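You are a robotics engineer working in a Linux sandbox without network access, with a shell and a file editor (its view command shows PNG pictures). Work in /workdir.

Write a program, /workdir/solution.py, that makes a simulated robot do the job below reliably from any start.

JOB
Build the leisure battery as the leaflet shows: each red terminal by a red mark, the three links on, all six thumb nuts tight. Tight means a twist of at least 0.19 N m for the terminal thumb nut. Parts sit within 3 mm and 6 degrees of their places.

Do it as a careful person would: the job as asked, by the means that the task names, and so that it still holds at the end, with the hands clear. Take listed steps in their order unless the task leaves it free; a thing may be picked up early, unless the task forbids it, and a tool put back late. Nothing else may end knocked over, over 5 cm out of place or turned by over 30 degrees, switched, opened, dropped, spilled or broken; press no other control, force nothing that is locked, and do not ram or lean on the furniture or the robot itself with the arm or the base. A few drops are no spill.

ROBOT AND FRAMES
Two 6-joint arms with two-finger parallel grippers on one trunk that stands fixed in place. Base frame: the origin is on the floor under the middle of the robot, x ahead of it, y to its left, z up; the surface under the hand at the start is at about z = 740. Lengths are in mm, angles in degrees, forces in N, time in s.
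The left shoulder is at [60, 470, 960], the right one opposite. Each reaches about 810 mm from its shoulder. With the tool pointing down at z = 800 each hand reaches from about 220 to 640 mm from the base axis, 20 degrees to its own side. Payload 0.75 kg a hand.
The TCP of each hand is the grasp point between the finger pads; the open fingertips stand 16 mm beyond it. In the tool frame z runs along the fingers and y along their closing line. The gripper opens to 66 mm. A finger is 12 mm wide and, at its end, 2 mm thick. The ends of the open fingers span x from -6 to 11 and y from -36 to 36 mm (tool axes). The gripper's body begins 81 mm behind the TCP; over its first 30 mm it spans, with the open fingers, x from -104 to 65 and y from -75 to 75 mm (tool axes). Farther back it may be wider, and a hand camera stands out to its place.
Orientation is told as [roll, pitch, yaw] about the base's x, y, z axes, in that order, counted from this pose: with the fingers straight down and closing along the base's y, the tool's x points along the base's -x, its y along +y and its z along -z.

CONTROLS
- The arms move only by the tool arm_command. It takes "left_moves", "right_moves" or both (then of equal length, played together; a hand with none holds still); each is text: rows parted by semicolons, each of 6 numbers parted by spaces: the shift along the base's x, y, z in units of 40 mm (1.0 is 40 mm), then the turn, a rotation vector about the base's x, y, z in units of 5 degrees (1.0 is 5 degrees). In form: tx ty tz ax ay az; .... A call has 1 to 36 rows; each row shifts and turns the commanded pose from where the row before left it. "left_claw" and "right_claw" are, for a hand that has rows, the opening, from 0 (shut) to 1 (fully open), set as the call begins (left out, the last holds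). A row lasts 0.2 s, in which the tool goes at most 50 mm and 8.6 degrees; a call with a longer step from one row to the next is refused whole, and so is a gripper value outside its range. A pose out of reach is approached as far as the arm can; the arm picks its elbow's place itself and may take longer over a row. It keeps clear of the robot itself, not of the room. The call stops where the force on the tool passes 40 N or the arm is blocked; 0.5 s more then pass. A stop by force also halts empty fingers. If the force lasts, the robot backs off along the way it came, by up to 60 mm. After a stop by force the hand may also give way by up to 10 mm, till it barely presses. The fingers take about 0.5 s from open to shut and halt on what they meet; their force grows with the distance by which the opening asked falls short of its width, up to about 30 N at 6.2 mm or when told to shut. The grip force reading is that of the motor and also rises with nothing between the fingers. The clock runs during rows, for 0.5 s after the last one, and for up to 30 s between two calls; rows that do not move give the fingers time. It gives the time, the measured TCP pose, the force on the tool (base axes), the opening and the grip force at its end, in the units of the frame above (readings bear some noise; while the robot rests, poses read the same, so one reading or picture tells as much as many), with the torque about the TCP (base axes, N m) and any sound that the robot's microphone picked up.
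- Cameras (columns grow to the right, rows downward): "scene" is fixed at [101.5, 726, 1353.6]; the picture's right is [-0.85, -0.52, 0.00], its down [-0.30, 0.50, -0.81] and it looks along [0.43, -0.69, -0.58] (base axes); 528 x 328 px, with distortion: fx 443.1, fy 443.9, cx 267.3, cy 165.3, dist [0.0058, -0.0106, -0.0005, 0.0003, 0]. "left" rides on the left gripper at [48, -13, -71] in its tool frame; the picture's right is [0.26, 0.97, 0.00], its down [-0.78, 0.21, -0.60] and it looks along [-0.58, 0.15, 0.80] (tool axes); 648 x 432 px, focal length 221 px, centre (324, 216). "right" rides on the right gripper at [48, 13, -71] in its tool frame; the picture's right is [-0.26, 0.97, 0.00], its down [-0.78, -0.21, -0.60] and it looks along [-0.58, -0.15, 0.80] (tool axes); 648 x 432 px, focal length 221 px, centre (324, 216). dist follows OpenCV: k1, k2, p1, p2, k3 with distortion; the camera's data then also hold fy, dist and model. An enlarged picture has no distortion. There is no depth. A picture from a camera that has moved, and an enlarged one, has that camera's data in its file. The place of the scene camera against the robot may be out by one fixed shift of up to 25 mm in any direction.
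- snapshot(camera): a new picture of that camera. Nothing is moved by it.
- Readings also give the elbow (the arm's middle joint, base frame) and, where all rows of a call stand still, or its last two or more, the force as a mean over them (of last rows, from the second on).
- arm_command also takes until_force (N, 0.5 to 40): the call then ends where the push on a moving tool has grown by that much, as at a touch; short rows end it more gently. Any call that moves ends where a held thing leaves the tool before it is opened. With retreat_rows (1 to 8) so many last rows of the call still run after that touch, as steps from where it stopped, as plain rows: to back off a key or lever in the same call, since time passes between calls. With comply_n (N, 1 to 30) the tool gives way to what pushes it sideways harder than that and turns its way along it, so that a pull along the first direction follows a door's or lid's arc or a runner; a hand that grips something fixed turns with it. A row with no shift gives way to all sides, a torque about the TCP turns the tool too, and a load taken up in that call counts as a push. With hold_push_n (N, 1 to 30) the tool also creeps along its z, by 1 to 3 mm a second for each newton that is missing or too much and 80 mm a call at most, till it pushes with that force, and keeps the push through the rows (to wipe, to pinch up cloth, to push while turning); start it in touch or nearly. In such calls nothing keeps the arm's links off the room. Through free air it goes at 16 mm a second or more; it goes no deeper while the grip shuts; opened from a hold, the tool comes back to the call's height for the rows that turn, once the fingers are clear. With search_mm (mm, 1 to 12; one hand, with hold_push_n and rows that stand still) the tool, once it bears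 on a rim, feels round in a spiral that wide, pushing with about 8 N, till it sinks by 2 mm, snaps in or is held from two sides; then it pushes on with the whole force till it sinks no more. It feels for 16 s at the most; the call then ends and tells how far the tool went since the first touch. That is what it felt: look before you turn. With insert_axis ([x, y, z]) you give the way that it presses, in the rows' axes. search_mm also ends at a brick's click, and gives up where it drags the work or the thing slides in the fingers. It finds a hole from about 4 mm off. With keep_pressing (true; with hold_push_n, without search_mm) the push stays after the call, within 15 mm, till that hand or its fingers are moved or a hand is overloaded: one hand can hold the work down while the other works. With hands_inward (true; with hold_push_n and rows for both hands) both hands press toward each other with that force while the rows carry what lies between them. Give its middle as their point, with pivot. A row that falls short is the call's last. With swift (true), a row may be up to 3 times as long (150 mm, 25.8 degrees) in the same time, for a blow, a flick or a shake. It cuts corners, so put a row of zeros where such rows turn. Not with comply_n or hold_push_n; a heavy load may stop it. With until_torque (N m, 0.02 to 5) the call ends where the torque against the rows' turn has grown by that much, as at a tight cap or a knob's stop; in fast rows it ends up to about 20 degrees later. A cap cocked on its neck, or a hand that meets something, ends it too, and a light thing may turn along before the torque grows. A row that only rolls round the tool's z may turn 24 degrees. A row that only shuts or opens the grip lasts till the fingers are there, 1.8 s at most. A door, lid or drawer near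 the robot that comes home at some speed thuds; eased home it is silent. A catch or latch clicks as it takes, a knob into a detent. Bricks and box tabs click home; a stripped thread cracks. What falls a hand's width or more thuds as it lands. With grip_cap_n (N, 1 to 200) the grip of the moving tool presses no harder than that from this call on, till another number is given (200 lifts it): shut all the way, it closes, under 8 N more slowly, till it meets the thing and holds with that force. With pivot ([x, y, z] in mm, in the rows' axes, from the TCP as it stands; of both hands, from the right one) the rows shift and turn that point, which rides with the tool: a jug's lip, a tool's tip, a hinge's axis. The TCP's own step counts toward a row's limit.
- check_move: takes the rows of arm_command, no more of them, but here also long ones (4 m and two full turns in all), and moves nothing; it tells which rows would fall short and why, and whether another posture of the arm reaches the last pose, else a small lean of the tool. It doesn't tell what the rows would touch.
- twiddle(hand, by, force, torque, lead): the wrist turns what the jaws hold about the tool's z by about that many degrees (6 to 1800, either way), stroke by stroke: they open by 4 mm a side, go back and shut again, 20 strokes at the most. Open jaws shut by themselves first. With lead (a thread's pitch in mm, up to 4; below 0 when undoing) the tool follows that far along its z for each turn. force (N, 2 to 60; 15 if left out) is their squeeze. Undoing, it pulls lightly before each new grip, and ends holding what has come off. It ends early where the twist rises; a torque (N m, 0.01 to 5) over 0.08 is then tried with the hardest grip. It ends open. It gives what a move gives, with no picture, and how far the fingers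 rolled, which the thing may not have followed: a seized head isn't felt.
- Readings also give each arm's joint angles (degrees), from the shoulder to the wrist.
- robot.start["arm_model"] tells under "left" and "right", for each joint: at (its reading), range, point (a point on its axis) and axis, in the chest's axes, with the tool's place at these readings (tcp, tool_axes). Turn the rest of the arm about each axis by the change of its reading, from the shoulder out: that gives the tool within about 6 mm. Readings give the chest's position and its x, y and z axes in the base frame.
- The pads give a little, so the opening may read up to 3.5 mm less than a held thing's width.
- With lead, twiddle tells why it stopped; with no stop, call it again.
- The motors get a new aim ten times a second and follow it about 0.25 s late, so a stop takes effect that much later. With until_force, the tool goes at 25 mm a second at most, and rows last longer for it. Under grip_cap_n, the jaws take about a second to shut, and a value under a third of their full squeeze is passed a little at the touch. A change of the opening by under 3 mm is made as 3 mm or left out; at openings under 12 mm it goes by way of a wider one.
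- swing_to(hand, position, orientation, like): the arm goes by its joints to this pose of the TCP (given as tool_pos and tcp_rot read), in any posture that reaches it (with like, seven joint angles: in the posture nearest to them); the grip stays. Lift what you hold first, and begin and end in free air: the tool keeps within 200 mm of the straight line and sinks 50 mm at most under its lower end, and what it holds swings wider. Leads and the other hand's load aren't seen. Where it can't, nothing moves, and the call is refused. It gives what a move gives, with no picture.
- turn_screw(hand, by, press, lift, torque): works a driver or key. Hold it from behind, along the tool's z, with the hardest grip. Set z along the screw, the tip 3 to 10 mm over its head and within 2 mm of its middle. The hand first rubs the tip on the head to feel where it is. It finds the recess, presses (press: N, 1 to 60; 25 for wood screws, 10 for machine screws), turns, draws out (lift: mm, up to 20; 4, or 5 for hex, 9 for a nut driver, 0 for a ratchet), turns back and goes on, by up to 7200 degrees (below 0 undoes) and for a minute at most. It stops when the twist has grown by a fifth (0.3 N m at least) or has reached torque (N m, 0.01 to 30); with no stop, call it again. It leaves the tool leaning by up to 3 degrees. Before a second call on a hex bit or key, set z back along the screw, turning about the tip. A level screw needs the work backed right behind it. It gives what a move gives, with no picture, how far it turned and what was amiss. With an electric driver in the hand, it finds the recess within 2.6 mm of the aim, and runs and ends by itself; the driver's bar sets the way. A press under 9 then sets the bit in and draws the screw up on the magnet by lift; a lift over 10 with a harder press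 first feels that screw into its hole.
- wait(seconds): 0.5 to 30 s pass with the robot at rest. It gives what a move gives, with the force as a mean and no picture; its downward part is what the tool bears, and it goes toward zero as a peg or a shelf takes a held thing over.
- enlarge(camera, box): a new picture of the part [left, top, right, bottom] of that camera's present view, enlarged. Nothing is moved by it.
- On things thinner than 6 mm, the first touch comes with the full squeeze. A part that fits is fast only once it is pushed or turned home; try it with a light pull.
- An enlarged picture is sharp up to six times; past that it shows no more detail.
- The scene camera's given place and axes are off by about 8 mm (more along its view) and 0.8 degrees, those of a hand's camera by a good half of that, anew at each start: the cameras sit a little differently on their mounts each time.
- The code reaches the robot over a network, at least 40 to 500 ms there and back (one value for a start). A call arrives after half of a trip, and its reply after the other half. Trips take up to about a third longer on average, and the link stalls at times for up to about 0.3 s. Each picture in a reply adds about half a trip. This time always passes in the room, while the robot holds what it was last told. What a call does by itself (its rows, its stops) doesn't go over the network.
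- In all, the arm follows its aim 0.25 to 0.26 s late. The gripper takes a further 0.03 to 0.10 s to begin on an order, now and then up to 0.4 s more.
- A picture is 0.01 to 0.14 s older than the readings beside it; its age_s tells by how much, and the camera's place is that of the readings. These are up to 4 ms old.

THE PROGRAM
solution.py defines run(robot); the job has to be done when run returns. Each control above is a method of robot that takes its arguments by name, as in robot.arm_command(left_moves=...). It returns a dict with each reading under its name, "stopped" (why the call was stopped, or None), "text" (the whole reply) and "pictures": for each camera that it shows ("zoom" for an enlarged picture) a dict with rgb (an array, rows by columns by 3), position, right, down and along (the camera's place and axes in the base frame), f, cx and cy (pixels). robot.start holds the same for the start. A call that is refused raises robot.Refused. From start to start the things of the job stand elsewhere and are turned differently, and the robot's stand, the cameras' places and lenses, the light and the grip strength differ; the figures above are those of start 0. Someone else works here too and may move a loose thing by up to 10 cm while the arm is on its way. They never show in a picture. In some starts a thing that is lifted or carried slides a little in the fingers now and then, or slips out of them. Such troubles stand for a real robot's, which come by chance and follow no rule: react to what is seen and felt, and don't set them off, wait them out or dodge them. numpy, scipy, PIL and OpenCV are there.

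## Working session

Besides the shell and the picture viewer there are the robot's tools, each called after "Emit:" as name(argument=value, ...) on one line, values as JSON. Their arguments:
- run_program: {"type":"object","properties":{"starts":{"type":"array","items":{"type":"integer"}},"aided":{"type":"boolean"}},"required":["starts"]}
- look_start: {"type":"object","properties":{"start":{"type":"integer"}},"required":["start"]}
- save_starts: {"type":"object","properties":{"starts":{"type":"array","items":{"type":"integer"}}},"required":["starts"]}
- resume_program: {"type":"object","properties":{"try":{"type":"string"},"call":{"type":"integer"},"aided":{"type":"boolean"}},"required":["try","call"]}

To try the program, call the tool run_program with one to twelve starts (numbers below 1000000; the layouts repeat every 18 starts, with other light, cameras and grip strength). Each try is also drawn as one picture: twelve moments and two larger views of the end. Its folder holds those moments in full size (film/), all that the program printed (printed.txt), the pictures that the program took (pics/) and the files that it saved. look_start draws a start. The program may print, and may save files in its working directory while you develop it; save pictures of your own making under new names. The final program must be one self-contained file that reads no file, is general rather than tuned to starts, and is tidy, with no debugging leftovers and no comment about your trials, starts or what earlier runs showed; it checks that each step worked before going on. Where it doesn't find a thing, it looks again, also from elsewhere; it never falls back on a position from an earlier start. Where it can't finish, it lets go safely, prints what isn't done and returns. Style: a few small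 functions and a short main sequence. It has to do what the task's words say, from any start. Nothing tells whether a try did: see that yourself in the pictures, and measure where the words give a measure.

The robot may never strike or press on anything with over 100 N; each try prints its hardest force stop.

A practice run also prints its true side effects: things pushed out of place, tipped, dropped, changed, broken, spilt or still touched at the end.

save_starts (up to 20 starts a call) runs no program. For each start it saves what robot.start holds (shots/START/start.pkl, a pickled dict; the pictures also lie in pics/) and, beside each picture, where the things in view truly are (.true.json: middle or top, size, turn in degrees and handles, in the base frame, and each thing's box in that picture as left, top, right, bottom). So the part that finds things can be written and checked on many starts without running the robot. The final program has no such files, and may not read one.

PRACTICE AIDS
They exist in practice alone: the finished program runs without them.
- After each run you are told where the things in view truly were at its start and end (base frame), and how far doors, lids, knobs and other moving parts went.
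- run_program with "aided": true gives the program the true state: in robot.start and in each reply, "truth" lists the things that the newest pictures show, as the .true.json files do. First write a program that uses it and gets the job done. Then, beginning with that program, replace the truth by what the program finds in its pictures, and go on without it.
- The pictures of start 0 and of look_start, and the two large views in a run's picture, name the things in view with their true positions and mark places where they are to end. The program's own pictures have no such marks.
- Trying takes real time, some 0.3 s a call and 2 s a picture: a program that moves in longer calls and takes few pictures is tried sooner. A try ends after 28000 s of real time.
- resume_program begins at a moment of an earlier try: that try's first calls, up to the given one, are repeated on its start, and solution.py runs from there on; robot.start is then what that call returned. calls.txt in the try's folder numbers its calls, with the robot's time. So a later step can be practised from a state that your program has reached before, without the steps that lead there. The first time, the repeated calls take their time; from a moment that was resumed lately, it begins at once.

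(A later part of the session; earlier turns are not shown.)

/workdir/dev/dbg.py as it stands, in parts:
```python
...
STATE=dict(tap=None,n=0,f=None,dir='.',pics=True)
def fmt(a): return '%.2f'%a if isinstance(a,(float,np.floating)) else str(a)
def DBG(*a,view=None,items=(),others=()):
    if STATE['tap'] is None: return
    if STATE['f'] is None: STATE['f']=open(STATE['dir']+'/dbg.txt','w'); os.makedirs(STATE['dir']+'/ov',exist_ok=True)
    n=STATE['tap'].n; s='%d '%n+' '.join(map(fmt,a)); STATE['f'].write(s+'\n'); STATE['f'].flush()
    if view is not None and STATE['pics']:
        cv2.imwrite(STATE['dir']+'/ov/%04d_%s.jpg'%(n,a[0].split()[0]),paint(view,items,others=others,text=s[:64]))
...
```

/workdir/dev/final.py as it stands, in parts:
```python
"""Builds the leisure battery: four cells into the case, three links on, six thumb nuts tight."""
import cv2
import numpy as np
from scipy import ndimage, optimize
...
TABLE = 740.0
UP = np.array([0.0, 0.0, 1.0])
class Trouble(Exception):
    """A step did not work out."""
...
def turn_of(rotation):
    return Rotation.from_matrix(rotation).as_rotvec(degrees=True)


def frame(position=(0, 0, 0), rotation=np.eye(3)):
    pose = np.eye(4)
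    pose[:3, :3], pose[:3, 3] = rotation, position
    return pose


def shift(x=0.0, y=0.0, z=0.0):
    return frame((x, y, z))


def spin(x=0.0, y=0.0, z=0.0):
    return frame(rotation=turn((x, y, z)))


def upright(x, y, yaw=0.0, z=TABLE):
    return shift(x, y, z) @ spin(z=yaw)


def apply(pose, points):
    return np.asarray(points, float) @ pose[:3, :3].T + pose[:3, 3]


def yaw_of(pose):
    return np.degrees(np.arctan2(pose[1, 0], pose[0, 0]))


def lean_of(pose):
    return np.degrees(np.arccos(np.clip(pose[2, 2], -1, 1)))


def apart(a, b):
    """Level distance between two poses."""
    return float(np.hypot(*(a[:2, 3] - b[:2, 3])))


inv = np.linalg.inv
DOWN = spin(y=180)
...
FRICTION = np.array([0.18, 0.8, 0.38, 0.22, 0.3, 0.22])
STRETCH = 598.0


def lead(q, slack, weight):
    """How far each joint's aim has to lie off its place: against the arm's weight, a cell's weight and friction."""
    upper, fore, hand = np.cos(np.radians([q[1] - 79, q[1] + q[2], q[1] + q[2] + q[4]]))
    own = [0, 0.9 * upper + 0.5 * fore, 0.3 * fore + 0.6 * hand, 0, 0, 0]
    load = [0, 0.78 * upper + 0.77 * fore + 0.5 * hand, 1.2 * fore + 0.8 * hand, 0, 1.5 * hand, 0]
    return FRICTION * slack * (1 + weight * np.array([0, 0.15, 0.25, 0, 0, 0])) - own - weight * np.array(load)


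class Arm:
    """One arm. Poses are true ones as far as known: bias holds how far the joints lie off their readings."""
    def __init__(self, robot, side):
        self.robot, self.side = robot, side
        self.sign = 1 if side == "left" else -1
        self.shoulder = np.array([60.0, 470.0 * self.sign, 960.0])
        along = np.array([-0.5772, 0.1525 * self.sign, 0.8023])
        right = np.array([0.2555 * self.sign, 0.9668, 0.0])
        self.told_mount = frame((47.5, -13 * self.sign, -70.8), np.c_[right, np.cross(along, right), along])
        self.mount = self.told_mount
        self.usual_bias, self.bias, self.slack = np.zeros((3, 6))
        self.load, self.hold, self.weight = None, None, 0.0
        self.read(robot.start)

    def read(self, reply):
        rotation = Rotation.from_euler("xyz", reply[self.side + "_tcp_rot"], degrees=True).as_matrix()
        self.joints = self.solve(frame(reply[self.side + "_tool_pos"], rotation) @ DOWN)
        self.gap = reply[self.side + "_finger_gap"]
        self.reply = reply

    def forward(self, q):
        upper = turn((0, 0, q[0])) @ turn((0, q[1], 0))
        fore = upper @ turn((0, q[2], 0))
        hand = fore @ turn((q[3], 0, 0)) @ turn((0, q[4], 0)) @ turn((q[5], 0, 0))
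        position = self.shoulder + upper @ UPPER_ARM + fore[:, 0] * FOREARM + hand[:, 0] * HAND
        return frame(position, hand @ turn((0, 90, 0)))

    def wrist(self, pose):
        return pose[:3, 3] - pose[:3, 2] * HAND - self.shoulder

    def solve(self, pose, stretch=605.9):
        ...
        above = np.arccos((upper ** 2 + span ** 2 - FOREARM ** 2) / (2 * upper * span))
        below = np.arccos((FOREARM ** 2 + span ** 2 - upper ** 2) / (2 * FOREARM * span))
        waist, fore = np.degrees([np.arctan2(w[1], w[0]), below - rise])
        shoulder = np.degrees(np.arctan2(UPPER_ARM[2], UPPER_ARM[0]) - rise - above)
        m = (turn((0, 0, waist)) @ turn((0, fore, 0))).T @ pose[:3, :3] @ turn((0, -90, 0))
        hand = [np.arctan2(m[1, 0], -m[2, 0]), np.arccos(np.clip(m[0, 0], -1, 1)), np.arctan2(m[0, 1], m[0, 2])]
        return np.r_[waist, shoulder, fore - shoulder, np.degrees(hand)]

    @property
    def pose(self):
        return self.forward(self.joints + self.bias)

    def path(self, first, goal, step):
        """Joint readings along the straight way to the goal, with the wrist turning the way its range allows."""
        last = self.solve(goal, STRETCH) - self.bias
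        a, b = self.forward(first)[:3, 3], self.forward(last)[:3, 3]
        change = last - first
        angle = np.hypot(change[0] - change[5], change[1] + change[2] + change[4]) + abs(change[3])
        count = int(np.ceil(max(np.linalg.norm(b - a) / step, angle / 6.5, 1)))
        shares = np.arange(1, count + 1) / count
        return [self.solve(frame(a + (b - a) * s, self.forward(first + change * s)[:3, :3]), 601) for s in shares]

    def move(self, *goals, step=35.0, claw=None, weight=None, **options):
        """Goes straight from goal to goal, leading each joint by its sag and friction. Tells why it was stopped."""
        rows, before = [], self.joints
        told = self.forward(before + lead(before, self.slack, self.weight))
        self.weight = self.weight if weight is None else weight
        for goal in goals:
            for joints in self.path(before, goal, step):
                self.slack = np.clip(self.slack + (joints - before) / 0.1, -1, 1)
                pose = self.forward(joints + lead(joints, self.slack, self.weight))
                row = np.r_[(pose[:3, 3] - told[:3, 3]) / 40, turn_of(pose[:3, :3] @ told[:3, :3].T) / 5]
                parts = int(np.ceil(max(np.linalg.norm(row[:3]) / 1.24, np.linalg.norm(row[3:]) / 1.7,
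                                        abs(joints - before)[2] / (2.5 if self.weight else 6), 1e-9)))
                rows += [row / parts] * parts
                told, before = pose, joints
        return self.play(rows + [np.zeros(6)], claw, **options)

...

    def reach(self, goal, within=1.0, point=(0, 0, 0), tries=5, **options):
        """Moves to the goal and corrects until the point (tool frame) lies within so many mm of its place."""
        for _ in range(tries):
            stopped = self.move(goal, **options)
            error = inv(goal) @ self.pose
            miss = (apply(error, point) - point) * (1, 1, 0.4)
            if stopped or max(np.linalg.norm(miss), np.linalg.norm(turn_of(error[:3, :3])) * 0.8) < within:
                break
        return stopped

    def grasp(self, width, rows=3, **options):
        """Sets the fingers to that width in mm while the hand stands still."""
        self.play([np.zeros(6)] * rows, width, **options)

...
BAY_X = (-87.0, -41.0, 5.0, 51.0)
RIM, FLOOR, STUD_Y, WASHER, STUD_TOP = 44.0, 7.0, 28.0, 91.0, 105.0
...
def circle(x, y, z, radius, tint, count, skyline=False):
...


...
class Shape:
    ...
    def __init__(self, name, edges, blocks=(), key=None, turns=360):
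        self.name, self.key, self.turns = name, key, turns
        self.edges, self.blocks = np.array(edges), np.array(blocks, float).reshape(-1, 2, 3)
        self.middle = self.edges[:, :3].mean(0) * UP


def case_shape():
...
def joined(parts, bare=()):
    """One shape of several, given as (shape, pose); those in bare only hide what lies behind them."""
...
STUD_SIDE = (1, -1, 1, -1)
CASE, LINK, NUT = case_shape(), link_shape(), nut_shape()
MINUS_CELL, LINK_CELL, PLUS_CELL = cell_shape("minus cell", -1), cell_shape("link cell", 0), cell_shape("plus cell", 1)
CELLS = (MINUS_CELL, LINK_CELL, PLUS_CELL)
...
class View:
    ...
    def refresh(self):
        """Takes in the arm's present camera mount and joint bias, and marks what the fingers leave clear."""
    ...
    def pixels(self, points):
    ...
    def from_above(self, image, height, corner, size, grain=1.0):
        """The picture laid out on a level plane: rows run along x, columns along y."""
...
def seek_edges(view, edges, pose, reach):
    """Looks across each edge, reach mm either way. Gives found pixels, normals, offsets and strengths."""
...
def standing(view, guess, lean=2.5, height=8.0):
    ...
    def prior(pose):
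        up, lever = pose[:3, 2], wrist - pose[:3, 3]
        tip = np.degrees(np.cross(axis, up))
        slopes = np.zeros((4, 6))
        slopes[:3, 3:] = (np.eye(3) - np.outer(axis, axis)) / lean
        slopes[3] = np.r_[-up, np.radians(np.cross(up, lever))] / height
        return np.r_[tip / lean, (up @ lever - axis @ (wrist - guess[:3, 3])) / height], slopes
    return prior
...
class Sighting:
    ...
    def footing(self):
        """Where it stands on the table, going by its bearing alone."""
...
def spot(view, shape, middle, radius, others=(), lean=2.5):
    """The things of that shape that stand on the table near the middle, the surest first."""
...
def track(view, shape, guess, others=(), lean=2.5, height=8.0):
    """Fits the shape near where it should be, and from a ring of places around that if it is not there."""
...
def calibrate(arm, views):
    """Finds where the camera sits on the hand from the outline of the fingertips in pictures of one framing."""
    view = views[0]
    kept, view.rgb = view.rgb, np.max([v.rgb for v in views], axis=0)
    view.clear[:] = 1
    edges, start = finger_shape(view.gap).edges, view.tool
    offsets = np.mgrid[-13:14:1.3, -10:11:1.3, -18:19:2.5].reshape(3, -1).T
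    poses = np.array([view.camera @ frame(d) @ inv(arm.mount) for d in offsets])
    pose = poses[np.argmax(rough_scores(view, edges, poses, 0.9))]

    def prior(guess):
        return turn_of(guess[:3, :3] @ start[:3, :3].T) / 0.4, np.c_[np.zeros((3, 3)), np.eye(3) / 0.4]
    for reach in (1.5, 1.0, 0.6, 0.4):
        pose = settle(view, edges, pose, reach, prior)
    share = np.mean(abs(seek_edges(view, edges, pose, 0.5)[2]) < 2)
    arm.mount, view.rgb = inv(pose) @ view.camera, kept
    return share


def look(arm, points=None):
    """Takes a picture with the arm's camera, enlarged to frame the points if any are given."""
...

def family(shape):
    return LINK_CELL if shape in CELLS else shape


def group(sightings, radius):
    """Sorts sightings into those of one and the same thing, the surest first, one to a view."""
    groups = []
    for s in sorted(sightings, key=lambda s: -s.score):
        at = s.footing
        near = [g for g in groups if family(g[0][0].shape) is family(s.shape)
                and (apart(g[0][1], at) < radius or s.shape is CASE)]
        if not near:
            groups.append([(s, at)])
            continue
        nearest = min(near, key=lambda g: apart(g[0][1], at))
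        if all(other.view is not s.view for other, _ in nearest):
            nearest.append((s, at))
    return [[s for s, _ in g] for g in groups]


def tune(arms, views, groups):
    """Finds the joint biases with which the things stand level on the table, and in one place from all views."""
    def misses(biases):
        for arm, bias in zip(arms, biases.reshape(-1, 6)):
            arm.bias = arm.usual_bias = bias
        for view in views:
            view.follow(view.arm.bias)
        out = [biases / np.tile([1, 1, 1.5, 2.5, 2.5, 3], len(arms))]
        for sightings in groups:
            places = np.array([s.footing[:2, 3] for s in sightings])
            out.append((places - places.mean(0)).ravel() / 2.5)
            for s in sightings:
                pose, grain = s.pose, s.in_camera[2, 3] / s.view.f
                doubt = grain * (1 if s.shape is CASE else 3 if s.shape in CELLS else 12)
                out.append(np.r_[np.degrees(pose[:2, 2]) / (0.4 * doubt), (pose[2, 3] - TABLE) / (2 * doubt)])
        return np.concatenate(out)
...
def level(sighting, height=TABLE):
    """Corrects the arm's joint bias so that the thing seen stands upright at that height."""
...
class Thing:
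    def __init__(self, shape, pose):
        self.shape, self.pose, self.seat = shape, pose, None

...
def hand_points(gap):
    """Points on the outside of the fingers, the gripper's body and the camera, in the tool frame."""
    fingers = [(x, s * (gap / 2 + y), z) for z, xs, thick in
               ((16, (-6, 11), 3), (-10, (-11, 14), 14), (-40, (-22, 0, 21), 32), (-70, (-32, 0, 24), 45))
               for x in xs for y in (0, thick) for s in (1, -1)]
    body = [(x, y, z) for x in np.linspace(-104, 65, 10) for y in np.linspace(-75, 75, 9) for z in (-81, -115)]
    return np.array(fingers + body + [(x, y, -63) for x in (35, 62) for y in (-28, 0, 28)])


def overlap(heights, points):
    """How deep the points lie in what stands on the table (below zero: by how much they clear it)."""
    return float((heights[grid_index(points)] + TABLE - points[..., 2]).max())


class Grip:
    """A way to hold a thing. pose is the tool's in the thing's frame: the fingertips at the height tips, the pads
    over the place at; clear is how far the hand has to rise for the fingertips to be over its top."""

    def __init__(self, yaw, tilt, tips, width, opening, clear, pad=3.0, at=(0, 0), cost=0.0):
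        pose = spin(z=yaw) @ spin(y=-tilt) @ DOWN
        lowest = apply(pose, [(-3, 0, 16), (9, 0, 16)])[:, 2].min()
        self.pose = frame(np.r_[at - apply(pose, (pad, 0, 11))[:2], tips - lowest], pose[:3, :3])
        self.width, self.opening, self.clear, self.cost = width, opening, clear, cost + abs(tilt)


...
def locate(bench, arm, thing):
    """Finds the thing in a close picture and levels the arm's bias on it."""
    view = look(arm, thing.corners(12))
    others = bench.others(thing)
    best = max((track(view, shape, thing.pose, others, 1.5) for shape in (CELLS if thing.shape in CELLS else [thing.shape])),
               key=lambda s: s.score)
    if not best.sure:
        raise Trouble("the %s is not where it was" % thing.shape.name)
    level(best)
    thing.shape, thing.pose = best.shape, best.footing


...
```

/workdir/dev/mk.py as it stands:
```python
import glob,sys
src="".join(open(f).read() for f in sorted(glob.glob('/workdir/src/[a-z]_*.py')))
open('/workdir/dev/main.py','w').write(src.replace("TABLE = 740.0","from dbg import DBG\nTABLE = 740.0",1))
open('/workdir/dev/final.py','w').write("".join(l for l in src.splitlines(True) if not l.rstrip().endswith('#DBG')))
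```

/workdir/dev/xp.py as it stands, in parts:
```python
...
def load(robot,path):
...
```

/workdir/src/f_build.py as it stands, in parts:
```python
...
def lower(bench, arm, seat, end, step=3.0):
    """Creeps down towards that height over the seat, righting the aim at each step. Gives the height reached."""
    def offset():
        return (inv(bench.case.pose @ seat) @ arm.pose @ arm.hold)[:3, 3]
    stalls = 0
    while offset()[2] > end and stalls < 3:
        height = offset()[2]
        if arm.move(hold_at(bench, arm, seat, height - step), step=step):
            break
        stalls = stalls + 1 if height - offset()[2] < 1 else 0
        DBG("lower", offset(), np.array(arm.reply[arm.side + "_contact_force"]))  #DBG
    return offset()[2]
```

```bash
cd /workdir; cp -r src tmp/src_before_planner; python3 - <<'E'
import re
def sub(path,a,b,n=1):
    s=open(path).read(); assert a in s,(path,a); open(path,'w').write(s.replace(a,b) if n==0 else s.replace(a,b,n))
A='src/a_motion.py'
s=open(A).read()
i=s.index('    def move(self'); j=s.index('    def reach(self')
s=s[:i]+'''    def rows(self, goals, step, weight=None):
        """Rows that go straight from goal to goal, leading each joint by its sag and friction."""
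        rows, before = [], self.joints
        told = self.aim
        self.weight = self.weight if weight is None else weight
        for goal in goals:
            for joints in self.path(before, goal, step):
                self.slack = np.clip(self.slack + (joints - before) / 0.1, -1, 1)
                pose = self.forward(joints + lead(joints, self.slack, self.weight))
                row = np.r_[(pose[:3, 3] - told[:3, 3]) / 40, turn_of(pose[:3, :3] @ told[:3, :3].T) / 5]
                parts = int(np.ceil(max(np.linalg.norm(row[:3]) / 1.24, np.linalg.norm(row[3:]) / 1.7,
                                        abs(joints - before)[2] / (2.5 if self.weight else 6), 1e-9)))
                rows += [row / parts] * parts
                told, before = pose, joints
        return rows

    def play(self, rows, claw=None, **options):
        """Plays the rows and lets the hand come to rest. Tells why it was stopped, if it was."""
        if claw is not None:
            options[self.side + "_claw"] = float(np.clip(claw / 66, 0, 1))
        rows = [*rows, STILL]
        for k in range(0, len(rows), 36):
            options[self.side + "_moves"] = ";".join(" ".join("%.5f" % v for v in row) for row in rows[k:k + 36])
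            self.read(self.robot.arm_command(**options))
            if self.reply["stopped"]: DBG("STOP", self.side, self.pose[:3, 3], self.reply["stopped"][:90])  #DBG
            if self.load and self.gap < self.grip.width / 2:
                name, self.load, self.weight = self.load.shape.name, None, 0.0
                raise Trouble("the %s slipped out of the fingers" % name)
            if self.reply["stopped"]:
                return self.reply["stopped"]
        return None

    def move(self, *goals, step=35.0, weight=None, claw=None):
        return self.play(self.rows(goals, step, weight), claw)

    def roll(self, to, rate=24.0, first=(), **options):
        """Turns the wrist alone to that angle, by rate degrees a row, after the first rows."""
        angle = to - self.joints[5]
        count = int(abs(angle) // rate) + 1
        self.slack[5] = np.sign(angle)
        row = np.r_[0, 0, 0, self.aim[:3, 2] * angle / count / 5]
        return self.play([*first] + [row] * count, swift=True, **options)

'''+s[j:]
i=s.index('    def grasp(self')
s=s[:i]+'''    def grasp(self, width):
        """Sets the fingers to that width in mm while the hand stands still."""
        return self.play([STILL], width)

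    def span(self, pose):
        """How far the arm is stretched with the tool at that pose; infinite where its joints can't go there."""
        w, q = self.wrist(pose), self.solve(pose)
        allowed = np.hypot(w[0], w[1]) > 170 and abs(q[5] - self.bias[5]) < 167 and abs(q[3]) < 100 and 12 < q[4] < 120
        return np.linalg.norm(w) if allowed else np.inf

    def distance(self, points):
        """Level distance from the shoulder."""
        return np.linalg.norm(np.asarray(points)[..., :2] - self.shoulder[:2], axis=-1)
'''
s=s.replace('''    def path(self, first''','''    @property
    def aim(self):
        return self.forward(self.joints + lead(self.joints, self.slack, self.weight))

    def path(self, first''')
s=s.replace("self.load, self.hold, self.weight = None, None, 0.0","self.load, self.grip, self.hold, self.weight = None, None, None, 0.0")
s=s.replace('''        self.reply = reply
''','''        self.squeeze, self.twist = reply[self.side + "_gripper_force"], reply[self.side + "_wrist_torque"][2]
        self.reply = reply
''')
s=s.replace("STRETCH = 598.0\n","STRETCH = 598.0\nSTILL = np.zeros(6)\n")
open(A,'w').write(s)

B='src/b_shapes.py'
sub(B,'''        self.name, self.key, self.turns = name, key, turns
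''','''        self.name, self.kind, self.key, self.turns = name, name.split()[-1], key, turns
''')
sub(B,'''        self.middle = self.edges[:, :3].mean(0) * UP
''','''        self.middle = self.edges[:, :3].mean(0) * UP
        self.heavy = self.kind in ("case", "cell")
''')
C='src/c_vision.py'
sub(C,'''        slopes = np.zeros((4, 6))
        slopes[:3, 3:] = (np.eye(3) - np.outer(axis, axis)) / lean
        slopes[3] = np.r_[-up, np.radians(np.cross(up, lever))] / height
        return np.r_[tip / lean, (up @ lever - axis @ (wrist - guess[:3, 3])) / height], slopes''',
'''        slopes = np.zeros((5, 6))
        slopes[:3, 3:] = (np.eye(3) - np.outer(axis, axis)) / lean
        slopes[3] = np.r_[-up, np.radians(np.cross(up, lever))] / height
        slopes[4, 3:] = axis / 15
        rise, yaw = up @ lever - axis @ (wrist - guess[:3, 3]), yaw_of(inv(guess) @ pose)
        return np.r_[tip / lean, rise / height, yaw / 15], slopes''')
sub(C,'''def family(shape):
    return LINK_CELL if shape in CELLS else shape


''','')
sub(C,'''family(g[0][0].shape) is family(s.shape)
                and (apart(g[0][1], at) < radius or s.shape is CASE)]''','''g[0][0].shape.kind == s.shape.kind
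                and (apart(g[0][1], at) < radius or s.shape.kind == "case")]''')
sub(C,'''(1 if s.shape is CASE else 3 if s.shape in CELLS else 12)''','''{"case": 1, "cell": 3}.get(s.shape.kind, 12)''')
E
cat > src/d_bench.py <<'E'


# ---------------------------------------------------------------- what is on the table

GRID, CORNER, CELLS_ACROSS = 4.0, np.array([60.0, -720.0]), (200, 380)
WANTED = {"case": 1, "cell": 4, "link": 3, "nut": 6}
LOOKOUTS = (((250, 370, 1060, 0, 3), (250, 130, 1060, 0, 3), (410, 130, 1040, 0, -8), (470, 350, 1060, 0, -8)),
            ((330, 480, 1040, 0, 0), (300, 250, 1000, 150, 0), (260, 60, 1000, 0, 8), (400, 70, 1000, -35, -10),
             (480, 220, 1000, -30, -10), (540, 420, 1020, 0, -10)))


class Thing:
    """A thing of the job; seat is its pose in the case once it has been put there."""

    def __init__(self, shape, pose):
        self.shape, self.pose, self.seat = shape, pose, None

    def corners(self, margin=0.0):
        low, high = self.shape.blocks[:, 0].min(0) - margin, self.shape.blocks[:, 1].max(0) + margin
        return apply(self.pose, list(product(*zip(low, high))))


def grid_index(points):
    index = np.round((np.asarray(points)[..., :2] - CORNER) / GRID).astype(int)
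    return tuple(np.moveaxis(np.clip(index, 0, np.array(CELLS_ACROSS) - 1), -1, 0))


def fill(image, corners, value):
    return cv2.fillConvexPoly(image, cv2.convexHull(np.round(corners).astype(np.int32)), value)


def covered(points):
    """The part of the map that lies within the outline round the points."""
    return fill(np.zeros(CELLS_ACROSS, np.uint8), (points[:, 1::-1] - CORNER[::-1]) / GRID, 1) > 0


def wood(view):
    red, green, blue = np.moveaxis(view.rgb, -1, 0) + 1e-3
    return (red > 0.3) & (green > 0.66 * red) & (green < 1.03 * red) & (blue > 0.3 * red) & (blue < 0.84 * red)


class Bench:
    """The arms, the things of the job, where the table is bare, and the part of it that is safe to use."""

    def __init__(self, robot):
        self.arms = self.left, self.right = Arm(robot, "left"), Arm(robot, "right")
        self.things, self.case, self.surveys = [], None, 0
        self.bare, self.usable = np.zeros((2, *CELLS_ACROSS), bool)

    def loose(self, kind=None):
        return [t for t in self.things if t.seat is None and kind in (None, t.shape.kind)]

    def seated(self):
        return [t for t in self.things if t.seat is not None]

    def battery(self, without=None):
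        """The case with all that sits in it, as one shape."""
        parts = [(t.shape, t.seat) for t in self.seated() if t is not without]
        return joined([(CASE, np.eye(4))] + [p for p in parts if p[0].heavy], [p for p in parts if not p[0].heavy])

    def note(self, thing, pose):
        thing.pose = pose
        for part in self.seated():
            part.pose = self.case.pose @ part.seat

    def park(self, arm, claw=None):
        if arm.pose[2, 3] < 950:
            arm.move(shift(z=960 - arm.pose[2, 3]) @ arm.pose, step=45)
        arm.move(upright(300, 420 * arm.sign, 0, 1070) @ DOWN, step=45, claw=claw)

    def look_round(self, arm, lookouts):
        """Takes a wide and an enlarged picture from each lookout, which lie a little elsewhere at each survey."""
        wide, near = [], []
        aside = shift(15 * np.sin(2 * self.surveys), 25 * np.sin(3.9 * self.surveys))
        for x, y, z, yaw, pitch in lookouts:
            arm.move(aside @ upright(x, y * arm.sign, yaw * arm.sign, z) @ spin(y=pitch) @ DOWN, step=45)
            wide.append(look(arm))
            near.append(look(arm, apply(arm.pose @ arm.mount, [(-160, -215, 221), (160, 0, 221)])))
        self.park(arm)
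        if arm.mount is arm.told_mount:
            calibrate(arm, wide)
        for view in wide + near:
            view.refresh()
        return wide + near

    def survey(self):
        """Looks the table over with both hands, from further places if something is missing."""
        views, sightings, shapes = [], [], (self.battery(), *CELLS, LINK, NUT)
        for arm in self.arms:
            arm.bias = arm.usual_bias
            self.park(arm, 66)
        for lookouts in LOOKOUTS:
            for view in self.look_round(self.left, lookouts) + self.look_round(self.right, lookouts):
                views.append(view)
                sightings += [s for shape in shapes for s in spot(view, shape, (420, view.camera[1, 3]), 380)]
            for radius in () if self.case else (45, 25, 15):
                tune(self.arms, views, group(sightings, radius))
            things = self.identify(group(sightings, 15))
            if len(things) == sum(WANTED.values()):
                break
        self.surveys += 1
        if not things:
            raise Trouble("the case is not to be seen")
        self.things, self.case = things, things[0]
        self.note(self.case, self.case.pose)
        self.map_table(views)
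        DBG("survey", self.surveys, len(views), *["%s %.0f %.0f %.0f;" % (t.shape.name, *t.pose[:2, 3], yaw_of(t.pose)) for t in self.loose()], self.left.bias, self.right.bias, bench=self)  #DBG

    def identify(self, groups):
        """The case, what is known to sit in it, and the loose things that stand outside it."""
        groups = sorted(groups, key=lambda g: (g[0].shape.kind != "case", -sum(s.score for s in g)))
        if not groups or groups[0][0].shape.kind != "case":
            return []
        things = [Thing(CASE, groups[0][0].footing), *self.seated()]
        taken = covered(things[0].corners())
        for best, *_ in groups[1:]:
            kind = best.shape.kind
            standing_free = abs(best.pose[2, 3] - TABLE) < 30 and not taken[grid_index(best.footing[:2, 3])]
            if sum(t.shape.kind == kind for t in things) < WANTED[kind] and best.share > 0.8 and standing_free:
                things.append(Thing(best.shape, best.footing))
        return things

    def map_table(self, views):
        """Bare is the wood that joins up with the places of the things; usable is what of it lies among them."""
        seen, bare = np.zeros((2, *CELLS_ACROSS), np.float32)
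        for view in views:
            clear = view.clear.copy()
            for thing in self.things:
                fill(clear, view.pixels(thing.corners(5)), 0)
            seen += view.from_above(clear, TABLE, CORNER, CELLS_ACROSS, GRID)
            bare += view.from_above(clear * wood(view), TABLE, CORNER, CELLS_ACROSS, GRID)
        distance, nearest = ndimage.distance_transform_edt(seen == 0, return_indices=True)
        places = np.any([covered(t.corners(12)) for t in self.things], axis=0)
        bare = ndimage.binary_closing((bare > 0.55 * seen)[tuple(nearest)] & (distance < 45 / GRID) | places)
        self.bare = ndimage.binary_propagation(places, mask=ndimage.binary_opening(bare, iterations=3) | places)
        self.usable = (self.usable | covered(np.vstack([t.corners(35) for t in self.things]))) & self.bare

    def terrain(self, without=(), margin=5.0):
        """How high things stand over the table, and which thing that is (-1: none of the job).
        What is not bare table may rise as steeply as the leaflet."""
        inside = ndimage.distance_transform_edt(~self.bare) * GRID
        heights, owners = np.where(self.bare, -20, np.minimum(20 + 1.75 * inside, 270)), np.full(CELLS_ACROSS, -1)
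        for number, thing in enumerate(self.things):
            top = thing.corners()[:, 2].max() - TABLE
            place = covered(thing.corners(margin)) & (heights < top) & (thing not in without)
            heights[place], owners[place] = top, number
        return heights, owners
E
cat > src/e_hands.py <<'E'


# ---------------------------------------------------------------- taking and carrying

TILTS = (0, 15, 25, 35)
CARRY_REACH = 515.0


def hand_points(gap):
    """Points on the outside of the fingers, the gripper's body and the camera, in the tool frame."""
    fingers = [(x, s * (gap / 2 + y), z) for z, xs, thick in
               ((16, (-6, 11), 3), (-10, (-11, 14), 14), (-40, (-22, 0, 21), 32), (-70, (-32, 0, 24), 45))
               for x in xs for y in (0, thick) for s in (1, -1)]
    body = product(np.linspace(-104, 65, 10), np.linspace(-75, 75, 9), (-81, -115))
    return np.array([*fingers, *body, *product((35, 62), (-28, 0, 28), [-63])])


def depths(heights, points):
    """How deep the points lie in what stands on the table (below zero: by how much they clear it)."""
    return heights[grid_index(points)] + TABLE - points[..., 2]


class Grip:
    """A way to hold a thing. pose is the tool's in the thing's frame: the fingertips at the height tips, the pads
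    over the place at; clear is how far the hand has to rise for the fingertips to be over the thing's top."""

    def __init__(self, yaw, tilt, tips, width, opening, clear, at=(0, 0)):
        pose = spin(z=yaw) @ spin(y=-tilt) @ DOWN
        lowest = apply(pose, [(-3, 0, 16), (9, 0, 16)])[:, 2].min()
        self.pose = frame(np.r_[at - apply(pose, (2.5, 0, 11))[:2], tips - lowest], pose[:3, :3])
        self.width, self.opening, self.clear = width, opening, clear
        self.hand, self.awkward = apply(self.pose, hand_points(opening)), tilt + 0.15 * np.hypot(*at)

    def cost(self, arm, pose, heights):
        """How awkward the grip is for that arm on a thing at that pose; infinite where it can't be had."""
        tool = pose @ self.pose
        span = max(arm.span(tool), arm.span(shift(z=self.clear + 10) @ tool))
        depth = depths(heights, apply(pose, self.hand)).max() if span < 590 else np.inf
        if depth > 8:
            return np.inf
        return self.awkward + 8 * max(depth + 6, 0) + max(span - 560, 0) + abs(arm.solve(tool)[5]) / 30


FITTING_GRIPS = {
    "cell": [Grip(yaw, 0, 84.5, 16, 34, 18) for yaw in (90, -90)],
    "link": [Grip(yaw, 0, 2.5, 18, 36, 11) for yaw in (0, 180)],
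    "nut": [Grip(yaw, 0, 13.5, 25, 40, 9) for yaw in range(0, 360, 30)]}
MOVING_GRIPS = {
    "case": [Grip(yaw, tilt, 28, 4.8, 32, 20, (x, y))
             for yaw, tilt, x, y in product((90, -90), TILTS, (-64, -18, 28), (-20, 0, 20))]
    + [Grip(yaw, tilt, 28, 13.5, 40, 20, (x, y)) for yaw, tilt, x, y in product((0, 180), TILTS[:3], BAY_X, (-52, 52))],
    "cell": [Grip(yaw, tilt, 45, 40, 66, 57, (0, y)) for yaw, tilt, y in product((90, -90), TILTS, (-25, 0, 25))],
    "link": [Grip(yaw, tilt, 2, 18, 38, 12) for yaw, tilt in product((0, 180), TILTS)]
    + [Grip(yaw, tilt, 4, 16, 36, 10) for yaw, tilt in product((90, -90), TILTS)],
    "nut": [Grip(yaw, tilt, 9, 25, 44, 14) for yaw, tilt in product(range(0, 360, 30), TILTS)]}


def travel(bench, arm, goal, claw=None):
    """Takes the hand to the goal over the top of whatever is in the way, with the other hand out of the way."""
    other = bench.right if arm is bench.left else bench.left
    if min(apart(other.pose, goal), apart(other.pose, arm.pose)) < 340 and other.pose[1, 3] * other.sign < 400:
        bench.park(other)
    points, start = hand_points(max(arm.gap, claw or 0)), arm.pose
    if arm.load:
        points = np.vstack([points, apply(arm.hold, outline(arm.load.shape))])
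    heights = bench.terrain([arm.load], 16)[0]
    way = [arm.forward(q + arm.bias) for q in arm.path(arm.joints, goal, 12)]
    top = max(pose[2, 3] + depths(heights, apply(pose, points)).max() for pose in way) + 20
    top = min(max(top, goal[2, 3], min(start[2, 3], goal[2, 3] + 60)), 1060)
    over = [shift(z=max(top - start[2, 3], 0)) @ start, shift(z=top - goal[2, 3]) @ goal]
    if arm.move(*over, claw=claw) or arm.reach(goal, 4, tries=2):
        raise Trouble("the %s arm was stopped on its way" % arm.side)


def outline(shape):
    """Points round the foot of the shape, about 10 mm apart."""
    corners = Thing(shape, np.eye(4)).corners()[[0, 2, 6, 4]]
    return np.vstack([np.linspace(a, b, int(np.linalg.norm(b - a) / 10) + 2)
                      for a, b in zip(corners, np.roll(corners, 1, 0))])


def locate(bench, arm, thing):
    """Finds the thing in a close picture and levels the arm's bias on it."""
    view = look(arm, thing.corners(22))
    others = [(t.shape, t.pose) for t in bench.things if t is not thing]
    best = track(view, thing.shape, thing.pose, others, 1.5)
    if not best.sure:
        best = (spot(view, thing.shape, thing.pose[:2, 3], 25, others) or [best])[0]
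    DBG("locate", best.shape.name, best.share, best.count, (best.pose - thing.pose)[:3, 3], np.degrees(best.pose[:2, 2]), view=view, items=[(best.shape, best.pose)])  #DBG
    turned = (yaw_of(inv(thing.pose) @ best.pose) + thing.shape.turns / 2) % thing.shape.turns - thing.shape.turns / 2
    if not best.sure or abs(turned) > 25:
        raise Trouble("the %s is not where it was" % thing.shape.name)
    level(best)
    bench.note(thing, upright(*best.footing[:2, 3], yaw_of(thing.pose) + turned))


def take(bench, arm, thing, grip):
    """Closes the fingers on the thing, aiming by two close pictures."""
    travel(bench, arm, shift(z=grip.clear + 25) @ thing.pose @ grip.pose, claw=grip.opening + 16)
    locate(bench, arm, thing)
    arm.reach(shift(z=grip.clear + 5) @ thing.pose @ grip.pose, 2, tries=2, claw=grip.opening)
    locate(bench, arm, thing)
    stopped = arm.reach(thing.pose @ grip.pose, 1.2, (0, 0, 12), tries=4, step=10) or arm.grasp(0)
    DBG("grasp", thing.shape.name, arm.gap, arm.squeeze, (inv(thing.pose @ grip.pose) @ arm.pose)[:3, 3])  #DBG
    if stopped or not -4 < arm.gap - grip.width < 3:
        raise Trouble("the fingers missed the %s" % thing.shape.name)
    arm.load, arm.grip, arm.hold = thing, grip, inv(arm.pose) @ thing.pose


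def pick(bench, arm, thing, grip):
    take(bench, arm, thing, grip)
    arm.move(shift(z=20) @ arm.pose, step=10, weight=float(thing.shape.heavy))


def let_go(arm):
    """Opens the fingers and lifts them clear of what they held."""
    arm.load, arm.weight = None, 0.0
    arm.grasp(arm.grip.opening)
    arm.move(shift(z=arm.grip.clear + 20) @ arm.pose, step=15)


def put(bench, arm, pose):
    """Stands the held thing on the table at that pose."""
    thing = arm.load
    travel(bench, arm, shift(z=20) @ pose @ inv(arm.hold))
    view = look(arm, apply(arm.pose @ arm.hold, 1.5 * outline(thing.shape) + thing.shape.middle))
    held = track(view, thing.shape, view.tool @ arm.hold, lean=6, height=4)
    DBG("put", held.share, held.count, (inv(arm.hold) @ inv(view.tool) @ held.pose)[:3, 3], lean_of(held.pose), view=view, items=[(held.shape, held.pose)])  #DBG
    if held.sure:
        arm.hold = inv(view.tool) @ held.pose
    arm.move(shift(z=5) @ pose @ inv(arm.hold), step=8)
    arm.move(shift(z=-4) @ pose @ inv(arm.hold), step=4, weight=0.0)
    bench.note(thing, pose)
    let_go(arm)


def drag(bench, arm, thing, grip, way):
    """Slides the thing over the table by that way."""
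    goal = shift(*way) @ thing.pose
    take(bench, arm, thing, grip)
    for _ in range(4):
        arm.move(goal @ inv(arm.hold), step=8)
        DBG("drag", (arm.pose @ arm.hold - goal)[:3, 3], arm.gap, np.array(arm.reply[arm.side + "_contact_force"]))  #DBG
        if apart(arm.pose @ arm.hold, goal) < 8:
            break
    reached = arm.pose @ arm.hold
    bench.note(thing, upright(*reached[:2, 3], yaw_of(reached)))
    let_go(arm)
    locate(bench, arm, thing)
E
cat > src/f_plan.py <<'E'


# ---------------------------------------------------------------- making room and bringing things within reach

def ranked_grips(arms, grips, pose, heights):
    """The arms and grips that can take a thing at that pose, as (cost, arm, grip), the handiest first."""
    options = [(grip.cost(arm, pose, heights), arm, grip) for arm in arms for grip in grips]
    return sorted((o for o in options if o[0] < np.inf), key=lambda o: o[0])


def too_far(bench, thing, pose, limit=CARRY_REACH):
    """Whether the left arm could not bear a cell at the thing's place, or over one of its bays."""
    places = [(x, 0, 0) for x in BAY_X] if thing is bench.case else [(0, 0, 0)]
    return thing.shape.heavy and bench.left.distance(apply(pose, places)).max() > limit


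def free_places(bench, thing, reserved):
    """Poses on the usable table where the thing has room all round, the nearest first."""
    free = bench.usable & ~reserved & (bench.terrain([thing], 10)[0] < 0)
    room, edge = ndimage.distance_transform_edt(free) * GRID, outline(thing.shape)
    places = CORNER + np.argwhere(room[::3, ::3] > 12 + abs(edge[:, :2]).max(0).min()) * 3 * GRID
    for place in sorted(places, key=lambda p: np.linalg.norm(p - thing.pose[:2, 3])):
        for turned in (0, 30, -30, 60, -60, 90, -90):
            pose = upright(*place, yaw_of(thing.pose) + turned)
            if room[grid_index(apply(pose, edge))].min() > 12 and not too_far(bench, thing, pose, CARRY_REACH - 20):
                yield pose


def carry(bench, thing, reserved=np.False_, for_fitting=False):
    """Carries the thing to a free place outside what is reserved; for fitting, to one handy for the left arm."""
    kind, heights = thing.shape.kind, bench.terrain([thing])[0]
    arms, grips = ([bench.left], FITTING_GRIPS) if thing.shape.heavy else (bench.arms, MOVING_GRIPS)
    options = ranked_grips(arms, grips[kind], thing.pose, heights)
    roomy = bench.terrain([thing], 15)[0]
    for limit in (12, 30, 60):
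        for pose in free_places(bench, thing, reserved):
            if for_fitting and (bench.left.distance(pose[:3, 3]) > 575
                                or min(g.cost(bench.left, pose, roomy) for g in FITTING_GRIPS[kind]) > limit):
                continue
            for cost, arm, grip in options:
                if max(cost, grip.cost(arm, pose, roomy)) < options[0][0] + limit:
                    DBG("carry", thing.shape.name, arm.side, cost, grip.awkward, thing.pose[:2, 3], pose[:2, 3], limit)  #DBG
                    pick(bench, arm, thing, grip)
                    return put(bench, arm, pose)
    raise Trouble("there is no way to move the %s" % thing.shape.name)


def ways_in(bench, thing):
    """Straight slides that bring the thing near the left arm, as (cost, things in the way, area swept, slide)."""
    heights, owners = bench.terrain([thing], 16)
    edge = apply(thing.pose, outline(thing.shape))
    start = covered(thing.corners(18))
    options = ranked_grips(bench.arms, MOVING_GRIPS[thing.shape.kind], thing.pose, bench.terrain([thing])[0])
    for way in np.mgrid[-300:100:12.0, -60:360:12.0, 0:1].reshape(3, -1).T:
        goal = shift(*way) @ thing.pose
        if too_far(bench, thing, goal, CARRY_REACH - 25) or not too_far(bench, thing, goal, CARRY_REACH - 110):
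            continue
        if not bench.usable[grid_index(edge + way)].all():
            continue
        for cost, arm, grip in options[:4]:
            if arm.span(shift(z=grip.clear) @ goal @ grip.pose) > 585:
                continue
            steps = np.linspace(0 * way, way, int(np.linalg.norm(way) / 14) + 2)[1:, None]
            points = np.vstack([edge, apply(thing.pose, grip.hand)]) + steps
            met = points[(depths(heights, points) > -5) & ~start[grid_index(points)]]
            blockers = [bench.things[k] if k >= 0 else None for k in set(owners[grid_index(met)])]
            if all(t and t.seat is None and t is not bench.case and not too_far(bench, t, t.pose) for t in blockers):
                swept = covered(points[points[..., 2] < TABLE + 110])
                yield cost + np.linalg.norm(way) / 2 + 100 * len(blockers), blockers, swept, (arm, thing, grip, way)


def gather(bench):
    """Slides the case and the cells that stand too far off towards the left arm, first clearing their way."""
    for _ in range(12):
        far = [t for t in bench.loose() if too_far(bench, t, t.pose)]
        if not far:
            return
        ways = [way for thing in far for way in ways_in(bench, thing)]
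        if not ways:
            break
        cost, blockers, swept, slide = min(ways, key=lambda way: way[0])
        DBG("gather", slide[1].shape.name, slide[0].side, cost, slide[2].awkward, slide[2].width, slide[3][:2], [t.shape.name for t in blockers])  #DBG
        for thing in blockers:
            carry(bench, thing, ndimage.binary_dilation(swept, iterations=4))
        drag(bench, *slide)
    raise Trouble("the case or a cell stays out of reach")


def fetch(bench, shape, seat):
    """Has the left hand pick up a part of that shape. Gives the seat, turned as suits the wrist."""
    arm = bench.left
    seats = [seat @ spin(z=turned) for turned in range(0, 360, max(shape.turns, 10))]
    for _ in range(3):
        parts, options = [t for t in bench.loose() if t.shape is shape], []
        if not parts:
            raise Trouble("no loose %s is to be seen" % shape.name)
        for part in parts:
            for cost, _, grip in ranked_grips([arm], FITTING_GRIPS[shape.kind], part.pose, bench.terrain([part])[0]):
                for tool, turned in ((bench.case.pose @ s @ grip.pose, s) for s in seats):
                    if arm.span(tool) < 590 and cost < 60:
                        roll = arm.solve(tool)[5]
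                        options.append((cost + abs(roll + 160 if shape is NUT else roll) / 20, part, grip, turned))
        if options:
            cost, part, grip, turned = min(options, key=lambda option: option[0])
            DBG("fetch", part.shape.name, cost, part.pose[:2, 3])  #DBG
            pick(bench, arm, part, grip)
            return turned
        carry(bench, min(parts, key=lambda t: t.pose[0, 3] - 0.3 * t.pose[1, 3]), for_fitting=True)
    raise Trouble("the left hand gets no hold on a %s" % shape.name)
E
cat > src/g_build.py <<'E'


# ---------------------------------------------------------------- building

TIGHT, WRIST_FRICTION = 0.19, 0.07
NUT_TURNS, WRIST_RANGE = 6.0, 165.0


def compare(bench, arm, part, seat):
    """Looks at the part and the battery together; gives how far the part lies off its seat."""
    case = bench.case
    if arm.load:
        part.pose = arm.pose @ arm.hold
    below = RIM - FLOOR if part.shape.heavy else 0
    around = apply(case.pose @ seat, list(product((-75, 75), (-55, 55), [below])))
    view = look(arm, np.vstack([apply(part.pose, part.shape.edges[:, :3]), around]))
    battery = track(view, bench.battery(part), case.pose, [(part.shape, part.pose)])
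    guess = view.tool @ arm.hold if arm.load else battery.pose @ inv(case.pose) @ part.pose
    seen = track(view, part.shape, guess, [(battery.shape, battery.pose)], lean=4 if arm.load else 1, height=4)
    error = inv(battery.pose @ seat) @ seen.pose
    DBG("compare", seen.share, seen.count, battery.share, battery.count, "err", error[:3, 3], turn_of(error[:3, :3]), "case", (battery.pose - case.pose)[:3, 3], "hold", (inv(view.tool) @ seen.pose)[:3, 3], view=view, items=[(seen.shape, seen.pose), (battery.shape, battery.pose)])  #DBG
    if battery.share < 0.6 or battery.count < 50:
        raise Trouble("the case is not where it was")
    if seen.share < 0.6:
        raise Trouble("the %s is not as it should be" % part.shape.name)
    arm.hold = inv(view.tool) @ seen.pose
    level(battery)
    bench.note(case, battery.footing)
    part.pose = case.pose @ seat @ error
    return error[:3, 3]


def holding(bench, arm, seat, offset):
    """The tool's pose that has the held part off its seat by that offset, given in the case's axes."""
    return bench.case.pose @ frame(seat[:3, 3]) @ offset @ frame(rotation=seat[:3, :3]) @ inv(arm.hold)


def height_over(bench, arm, seat):
    return (inv(bench.case.pose @ seat) @ arm.pose @ arm.hold)[2, 3]


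def lower(bench, arm, seat, end, step, patience=3):
    """Creeps down towards that height over the seat, righting the aim at each step, until the part bears."""
    stalls = 0
    while height_over(bench, arm, seat) > end and stalls < patience:
        height = height_over(bench, arm, seat)
        if arm.move(holding(bench, arm, seat, shift(z=height - step)), step=step):
            break
        stalls = stalls + 1 if height - height_over(bench, arm, seat) < 1 else 0
        DBG("lower", (inv(bench.case.pose @ seat) @ arm.pose @ arm.hold)[:3, 3], np.array(arm.reply[arm.side + "_contact_force"]))  #DBG


def insert_cell(bench, arm, seat):
    """Dips one corner of the cell into the bay, feels for the walls, rights the cell and lets it down."""
    def at(x, y, z, tipped=0):
        return holding(bench, arm, seat, shift(x, y, RIM - FLOOR + z) @ spin(-3 * tipped, 5 * tipped))
    cell = arm.load
    travel(bench, arm, at(18, 0, 22))
    for attempt in range(6):
        compare(bench, arm, cell, seat)
        arm.reach(at(0, -3, 14, 1), 2, arm.hold[:3, 3], step=10, tries=2)
        compare(bench, arm, cell, seat)
        arm.reach(at(-2.5, -3, 8, 1), 1.5, arm.hold[:3, 3], step=10, tries=2)
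        for goal, step in ((at(-2.5, -3, -2, 1), 4), (at(3, 3, -4, 1), 2), (at(1, 1, -16), 3)):
            arm.move(goal, step=step)
        DBG("dip", attempt, height_over(bench, arm, seat) - RIM + FLOOR)  #DBG
        if height_over(bench, arm, seat) < RIM - FLOOR - 8:
            lower(bench, arm, seat, -3, 6, 2)
            if compare(bench, arm, cell, seat)[2] < 2.5:
                DBG("RESULT cell", attempt)  #DBG
                return
        arm.reach(at(3, 0, 16), 4, step=8, tries=3)
    raise Trouble("the %s does not go into its bay" % cell.shape.name)


def set_on_studs(bench, arm, seat):
    """Lowers the held link or nut onto its studs, lifting it and aiming anew when it lands on their tips."""
    part = arm.load
    start, end, low_enough = (16, -3, 7.5) if part.shape is NUT else (18, 0.5, 3.5)
    travel(bench, arm, holding(bench, arm, seat, shift(z=start + 12)))
    for attempt in range(10):
        compare(bench, arm, part, seat)
        arm.reach(holding(bench, arm, seat, shift(z=start)), 1.5, arm.hold[:3, 3], step=10, tries=2)
        compare(bench, arm, part, seat)
        lower(bench, arm, seat, end, 2.3)
        error = compare(bench, arm, part, seat)
        if error[2] < low_enough and np.hypot(*error[:2]) < 2.8:
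            DBG("RESULT", part.shape.name, attempt, error)  #DBG
            return
        arm.reach(holding(bench, arm, seat, shift(z=start + 4)), 3, step=6, tries=3)
    raise Trouble("the %s does not go onto its stud" % part.shape.name)


def regrip(bench, arm, nut):
    """Lets go of the nut, turns the wrist back above it and comes down round it again. Gives the nut's height."""
    def over(height):
        place = apply(bench.case.pose @ nut.seat, (0, 0, height + 16))
        return upright(*place[:2], yaw_of(arm.pose @ DOWN), place[2]) @ DOWN @ shift(-2.5)
    arm.load = None
    arm.grasp(37)
    arm.roll(-WRIST_RANGE, first=arm.rows([over(33)], 8))
    height = compare(bench, arm, nut, nut.seat)[2]
    arm.move(over(height + 26), step=10)
    arm.reach(over(height + 15.5), 1.3, (0, 0, 12), tries=3, step=6)
    return height


def snug(arm):
    """Turns on by a few degrees at a time until the twist is well over what is asked. Gives the twist felt."""
    felt = [0.0, 0.0]
    while len(felt) < 10 and min(felt[-2:]) < 0.3 and max(felt) < 0.4 and arm.joints[5] < 168 and arm.gap > 22:
        arm.roll(arm.joints[5] + 3)
        felt.append(arm.twist)
    DBG("snug", np.array(felt[2:]) * 100, arm.gap)  #DBG
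    return max(np.mean(sorted(felt)[-2:]), max(felt) - 0.08) - WRIST_FRICTION


def tighten(bench, arm, nut):
    """Runs the nut down stroke by stroke, slowly near the end, until it is low and the twist shows it tight."""
    turns, height = 0.0, NUT_TURNS
    if not arm.load:
        travel(bench, arm, shift(z=25) @ nut.pose @ arm.grip.pose, claw=37)
    for stroke in range(16):
        if stroke or not arm.load:
            height = regrip(bench, arm, nut)
        before, near_end = arm.joints[5], turns > NUT_TURNS - 1.4 or height < 0.3
        stopped = arm.roll(WRIST_RANGE, 10.5 if near_end else 24, [STILL] * 2, claw=0, until_torque=0.15)
        turns += (arm.joints[5] - before) / 360
        DBG("stroke", stroke, height, turns, arm.gap, arm.twist, (inv(bench.case.pose @ nut.seat) @ arm.pose)[:3, 3])  #DBG
        if stopped and snug(arm) > TIGHT:
            DBG("RESULT tight", turns)  #DBG
            return let_go(arm)
    raise Trouble("the nut does not come tight")


def install(bench, shape, seat):
    """Puts a part of that shape on that seat, unless one is there, and checks that it sits."""
    arm = bench.left
    part = next((t for t in bench.seated() if t.shape is shape and apart(t.seat, seat) < 1), None)
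    if part is None:
        gather(bench)
        seat = fetch(bench, shape, seat)
        part = arm.load
        (insert_cell if shape.heavy else set_on_studs)(bench, arm, seat)
        part.seat = seat
    if shape is NUT:
        tighten(bench, arm, part)
    elif arm.load:
        let_go(arm)
    else:
        travel(bench, arm, shift(z=50) @ part.pose @ arm.grip.pose, claw=50)
    error = compare(bench, arm, part, part.seat)
    if abs(error).max() > 3:
        raise Trouble("the %s does not sit right" % shape.name)


def free_hands(bench):
    """Stands what a hand still holds back where it was taken from, and opens both hands."""
    for arm in bench.arms:
        if arm.load and arm.load.seat is None and arm.load is not bench.case:
            arm.move(shift(z=25) @ arm.pose, step=8)
            put(bench, arm, arm.load.home)
        arm.load, arm.weight = None, 0.0
        if arm.pose[2, 3] < 950:
            arm.grasp(max(arm.gap + 12, 34))


STEPS = ([(shape, shift(x, 0, FLOOR) @ spin(z=90 - 90 * side))
          for shape, x, side in zip((MINUS_CELL, LINK_CELL, LINK_CELL, PLUS_CELL), BAY_X, STUD_SIDE)]
         + [(LINK, shift(BAY_X[bay] + 23, STUD_Y * STUD_SIDE[bay], WASHER)) for bay in range(3)]
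         + [(NUT, shift(BAY_X[bay + k], STUD_Y * STUD_SIDE[bay], WASHER + 2.5)) for bay in range(3) for k in (0, 1)])


def run(robot):
    robot = TAP(robot)  #DBG
    bench, steps, troubles, lost = Bench(robot), list(STEPS), 0, True
    while steps and troubles < 8:
        try:
            if lost:
                free_hands(bench)
                bench.survey()
            lost = False
            install(bench, *steps[0])
            steps.pop(0)
            DBG("DONE", len(steps), max(a.reply["t"] for a in bench.arms), save=bench)  #DBG
        except (Trouble, robot.Refused) as trouble:
            print("Looking again:", trouble)
            DBG("TROUBLE", len(steps), trouble)  #DBG
            troubles, lost = troubles + 1, True
    free_hands(bench)
    for arm in bench.arms:
        bench.park(arm, 66)
    print("Not done: " + ", ".join(shape.name for shape, _ in steps) if steps else "The battery is built.")
E
git -C /workdir status >/dev/null 2>&1 || (git init -q . && printf 'runs/\ntmp/\nshots/\npics/\nstart0/\n__pycache__/\n' > .gitignore); rm src/f_build.py
python3 - <<'E'
def sub(path,a,b):
    s=open(path).read(); assert a in s,(path,a); open(path,'w').write(s.replace(a,b,1))
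sub('/workdir/src/a_motion.py','import cv2\n','from itertools import product\n\nimport cv2\n')
sub('/workdir/src/e_hands.py','''    arm.load, arm.grip, arm.hold = thing, grip, inv(arm.pose) @ thing.pose
''','''    arm.load, arm.grip, arm.hold, thing.home = thing, grip, inv(arm.pose) @ thing.pose, thing.pose
''')
sub('/workdir/src/d_bench.py','''seat is its pose in the case once it has been put there."""''','''home is where it was last taken from, seat its pose in the case once it is there."""''')
sub('/workdir/src/d_bench.py','self.shape, self.pose, self.seat = shape, pose, None','self.shape, self.pose, self.home, self.seat = shape, pose, pose, None')
sub('/workdir/src/c_vision.py','''    share = np.mean(abs(seek_edges(view, edges, pose, 0.5)[2]) < 2)
    arm.mount, view.rgb = inv(pose) @ view.camera, kept
    return share
''','''    if np.mean(abs(seek_edges(view, edges, pose, 0.5)[2]) < 2) < 0.8:
        raise Trouble("the %s camera does not see its fingertips" % arm.side)
    arm.mount, view.rgb = inv(pose) @ view.camera, kept
''')
sub('/workdir/dev/mk.py','from dbg import DBG','from dbg import DBG, TAP')
s=open('/workdir/dev/dbg.py').read()
s=s.replace("def DBG(*a,view=None,items=(),others=()):","""def TAP(robot):
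    from tap import Tap
    if STATE['tap'] is None: STATE['tap']=Tap(robot)
    return STATE['tap']
def draw_map(B,extra=None):
    from main import CORNER,GRID
    h,o=B.terrain(); im=np.zeros((*h.shape,3),np.uint8); im[:]=np.clip(h,0,255)[...,None]*np.array([.3,.3,.8])+40
    im[B.bare]=(150,190,210); im[B.usable]=(170,235,200); im[o>=0]=(200,100,0)
    if extra is not None: im[extra]=im[extra]//2+np.array([100,0,100],np.uint8)
    im=np.ascontiguousarray(im); c=(np.array([60,470])-CORNER)/GRID; cv2.circle(im,(int(c[1]),int(c[0])),int(515/GRID),(0,0,0),1)
    return cv2.resize(im[::-1,::-1],None,fx=2,fy=2,interpolation=cv2.INTER_NEAREST)
def dump(B,path):
    import pickle
    pickle.dump(dict(arms=[{k:v for k,v in a.__dict__.items() if k in('mount','usual_bias','bias','slack','hold','weight')} for a in B.arms],things=[(t.shape.name,t.pose,t.home,t.seat) for t in B.things],bare=B.bare,usable=B.usable,surveys=B.surveys),open(path,'wb'))
def DBG(*a,view=None,items=(),others=(),bench=None,save=None):""")
s=s.replace("    if view is not None and","""    if bench is not None: cv2.imwrite(STATE['dir']+'/ov/%04d_map.jpg'%n,draw_map(bench))
    if (save or bench) is not None: dump(save or bench,STATE['dir']+'/ov/%04d_state.pkl'%n)
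    if view is not None and""")
open('/workdir/dev/dbg.py','w').write(s)
E
python3 dev/mk.py; cd dev; python3 -c "import main"; wc -l final.py
```

```text
1190 final.pybash: git: command not found
```

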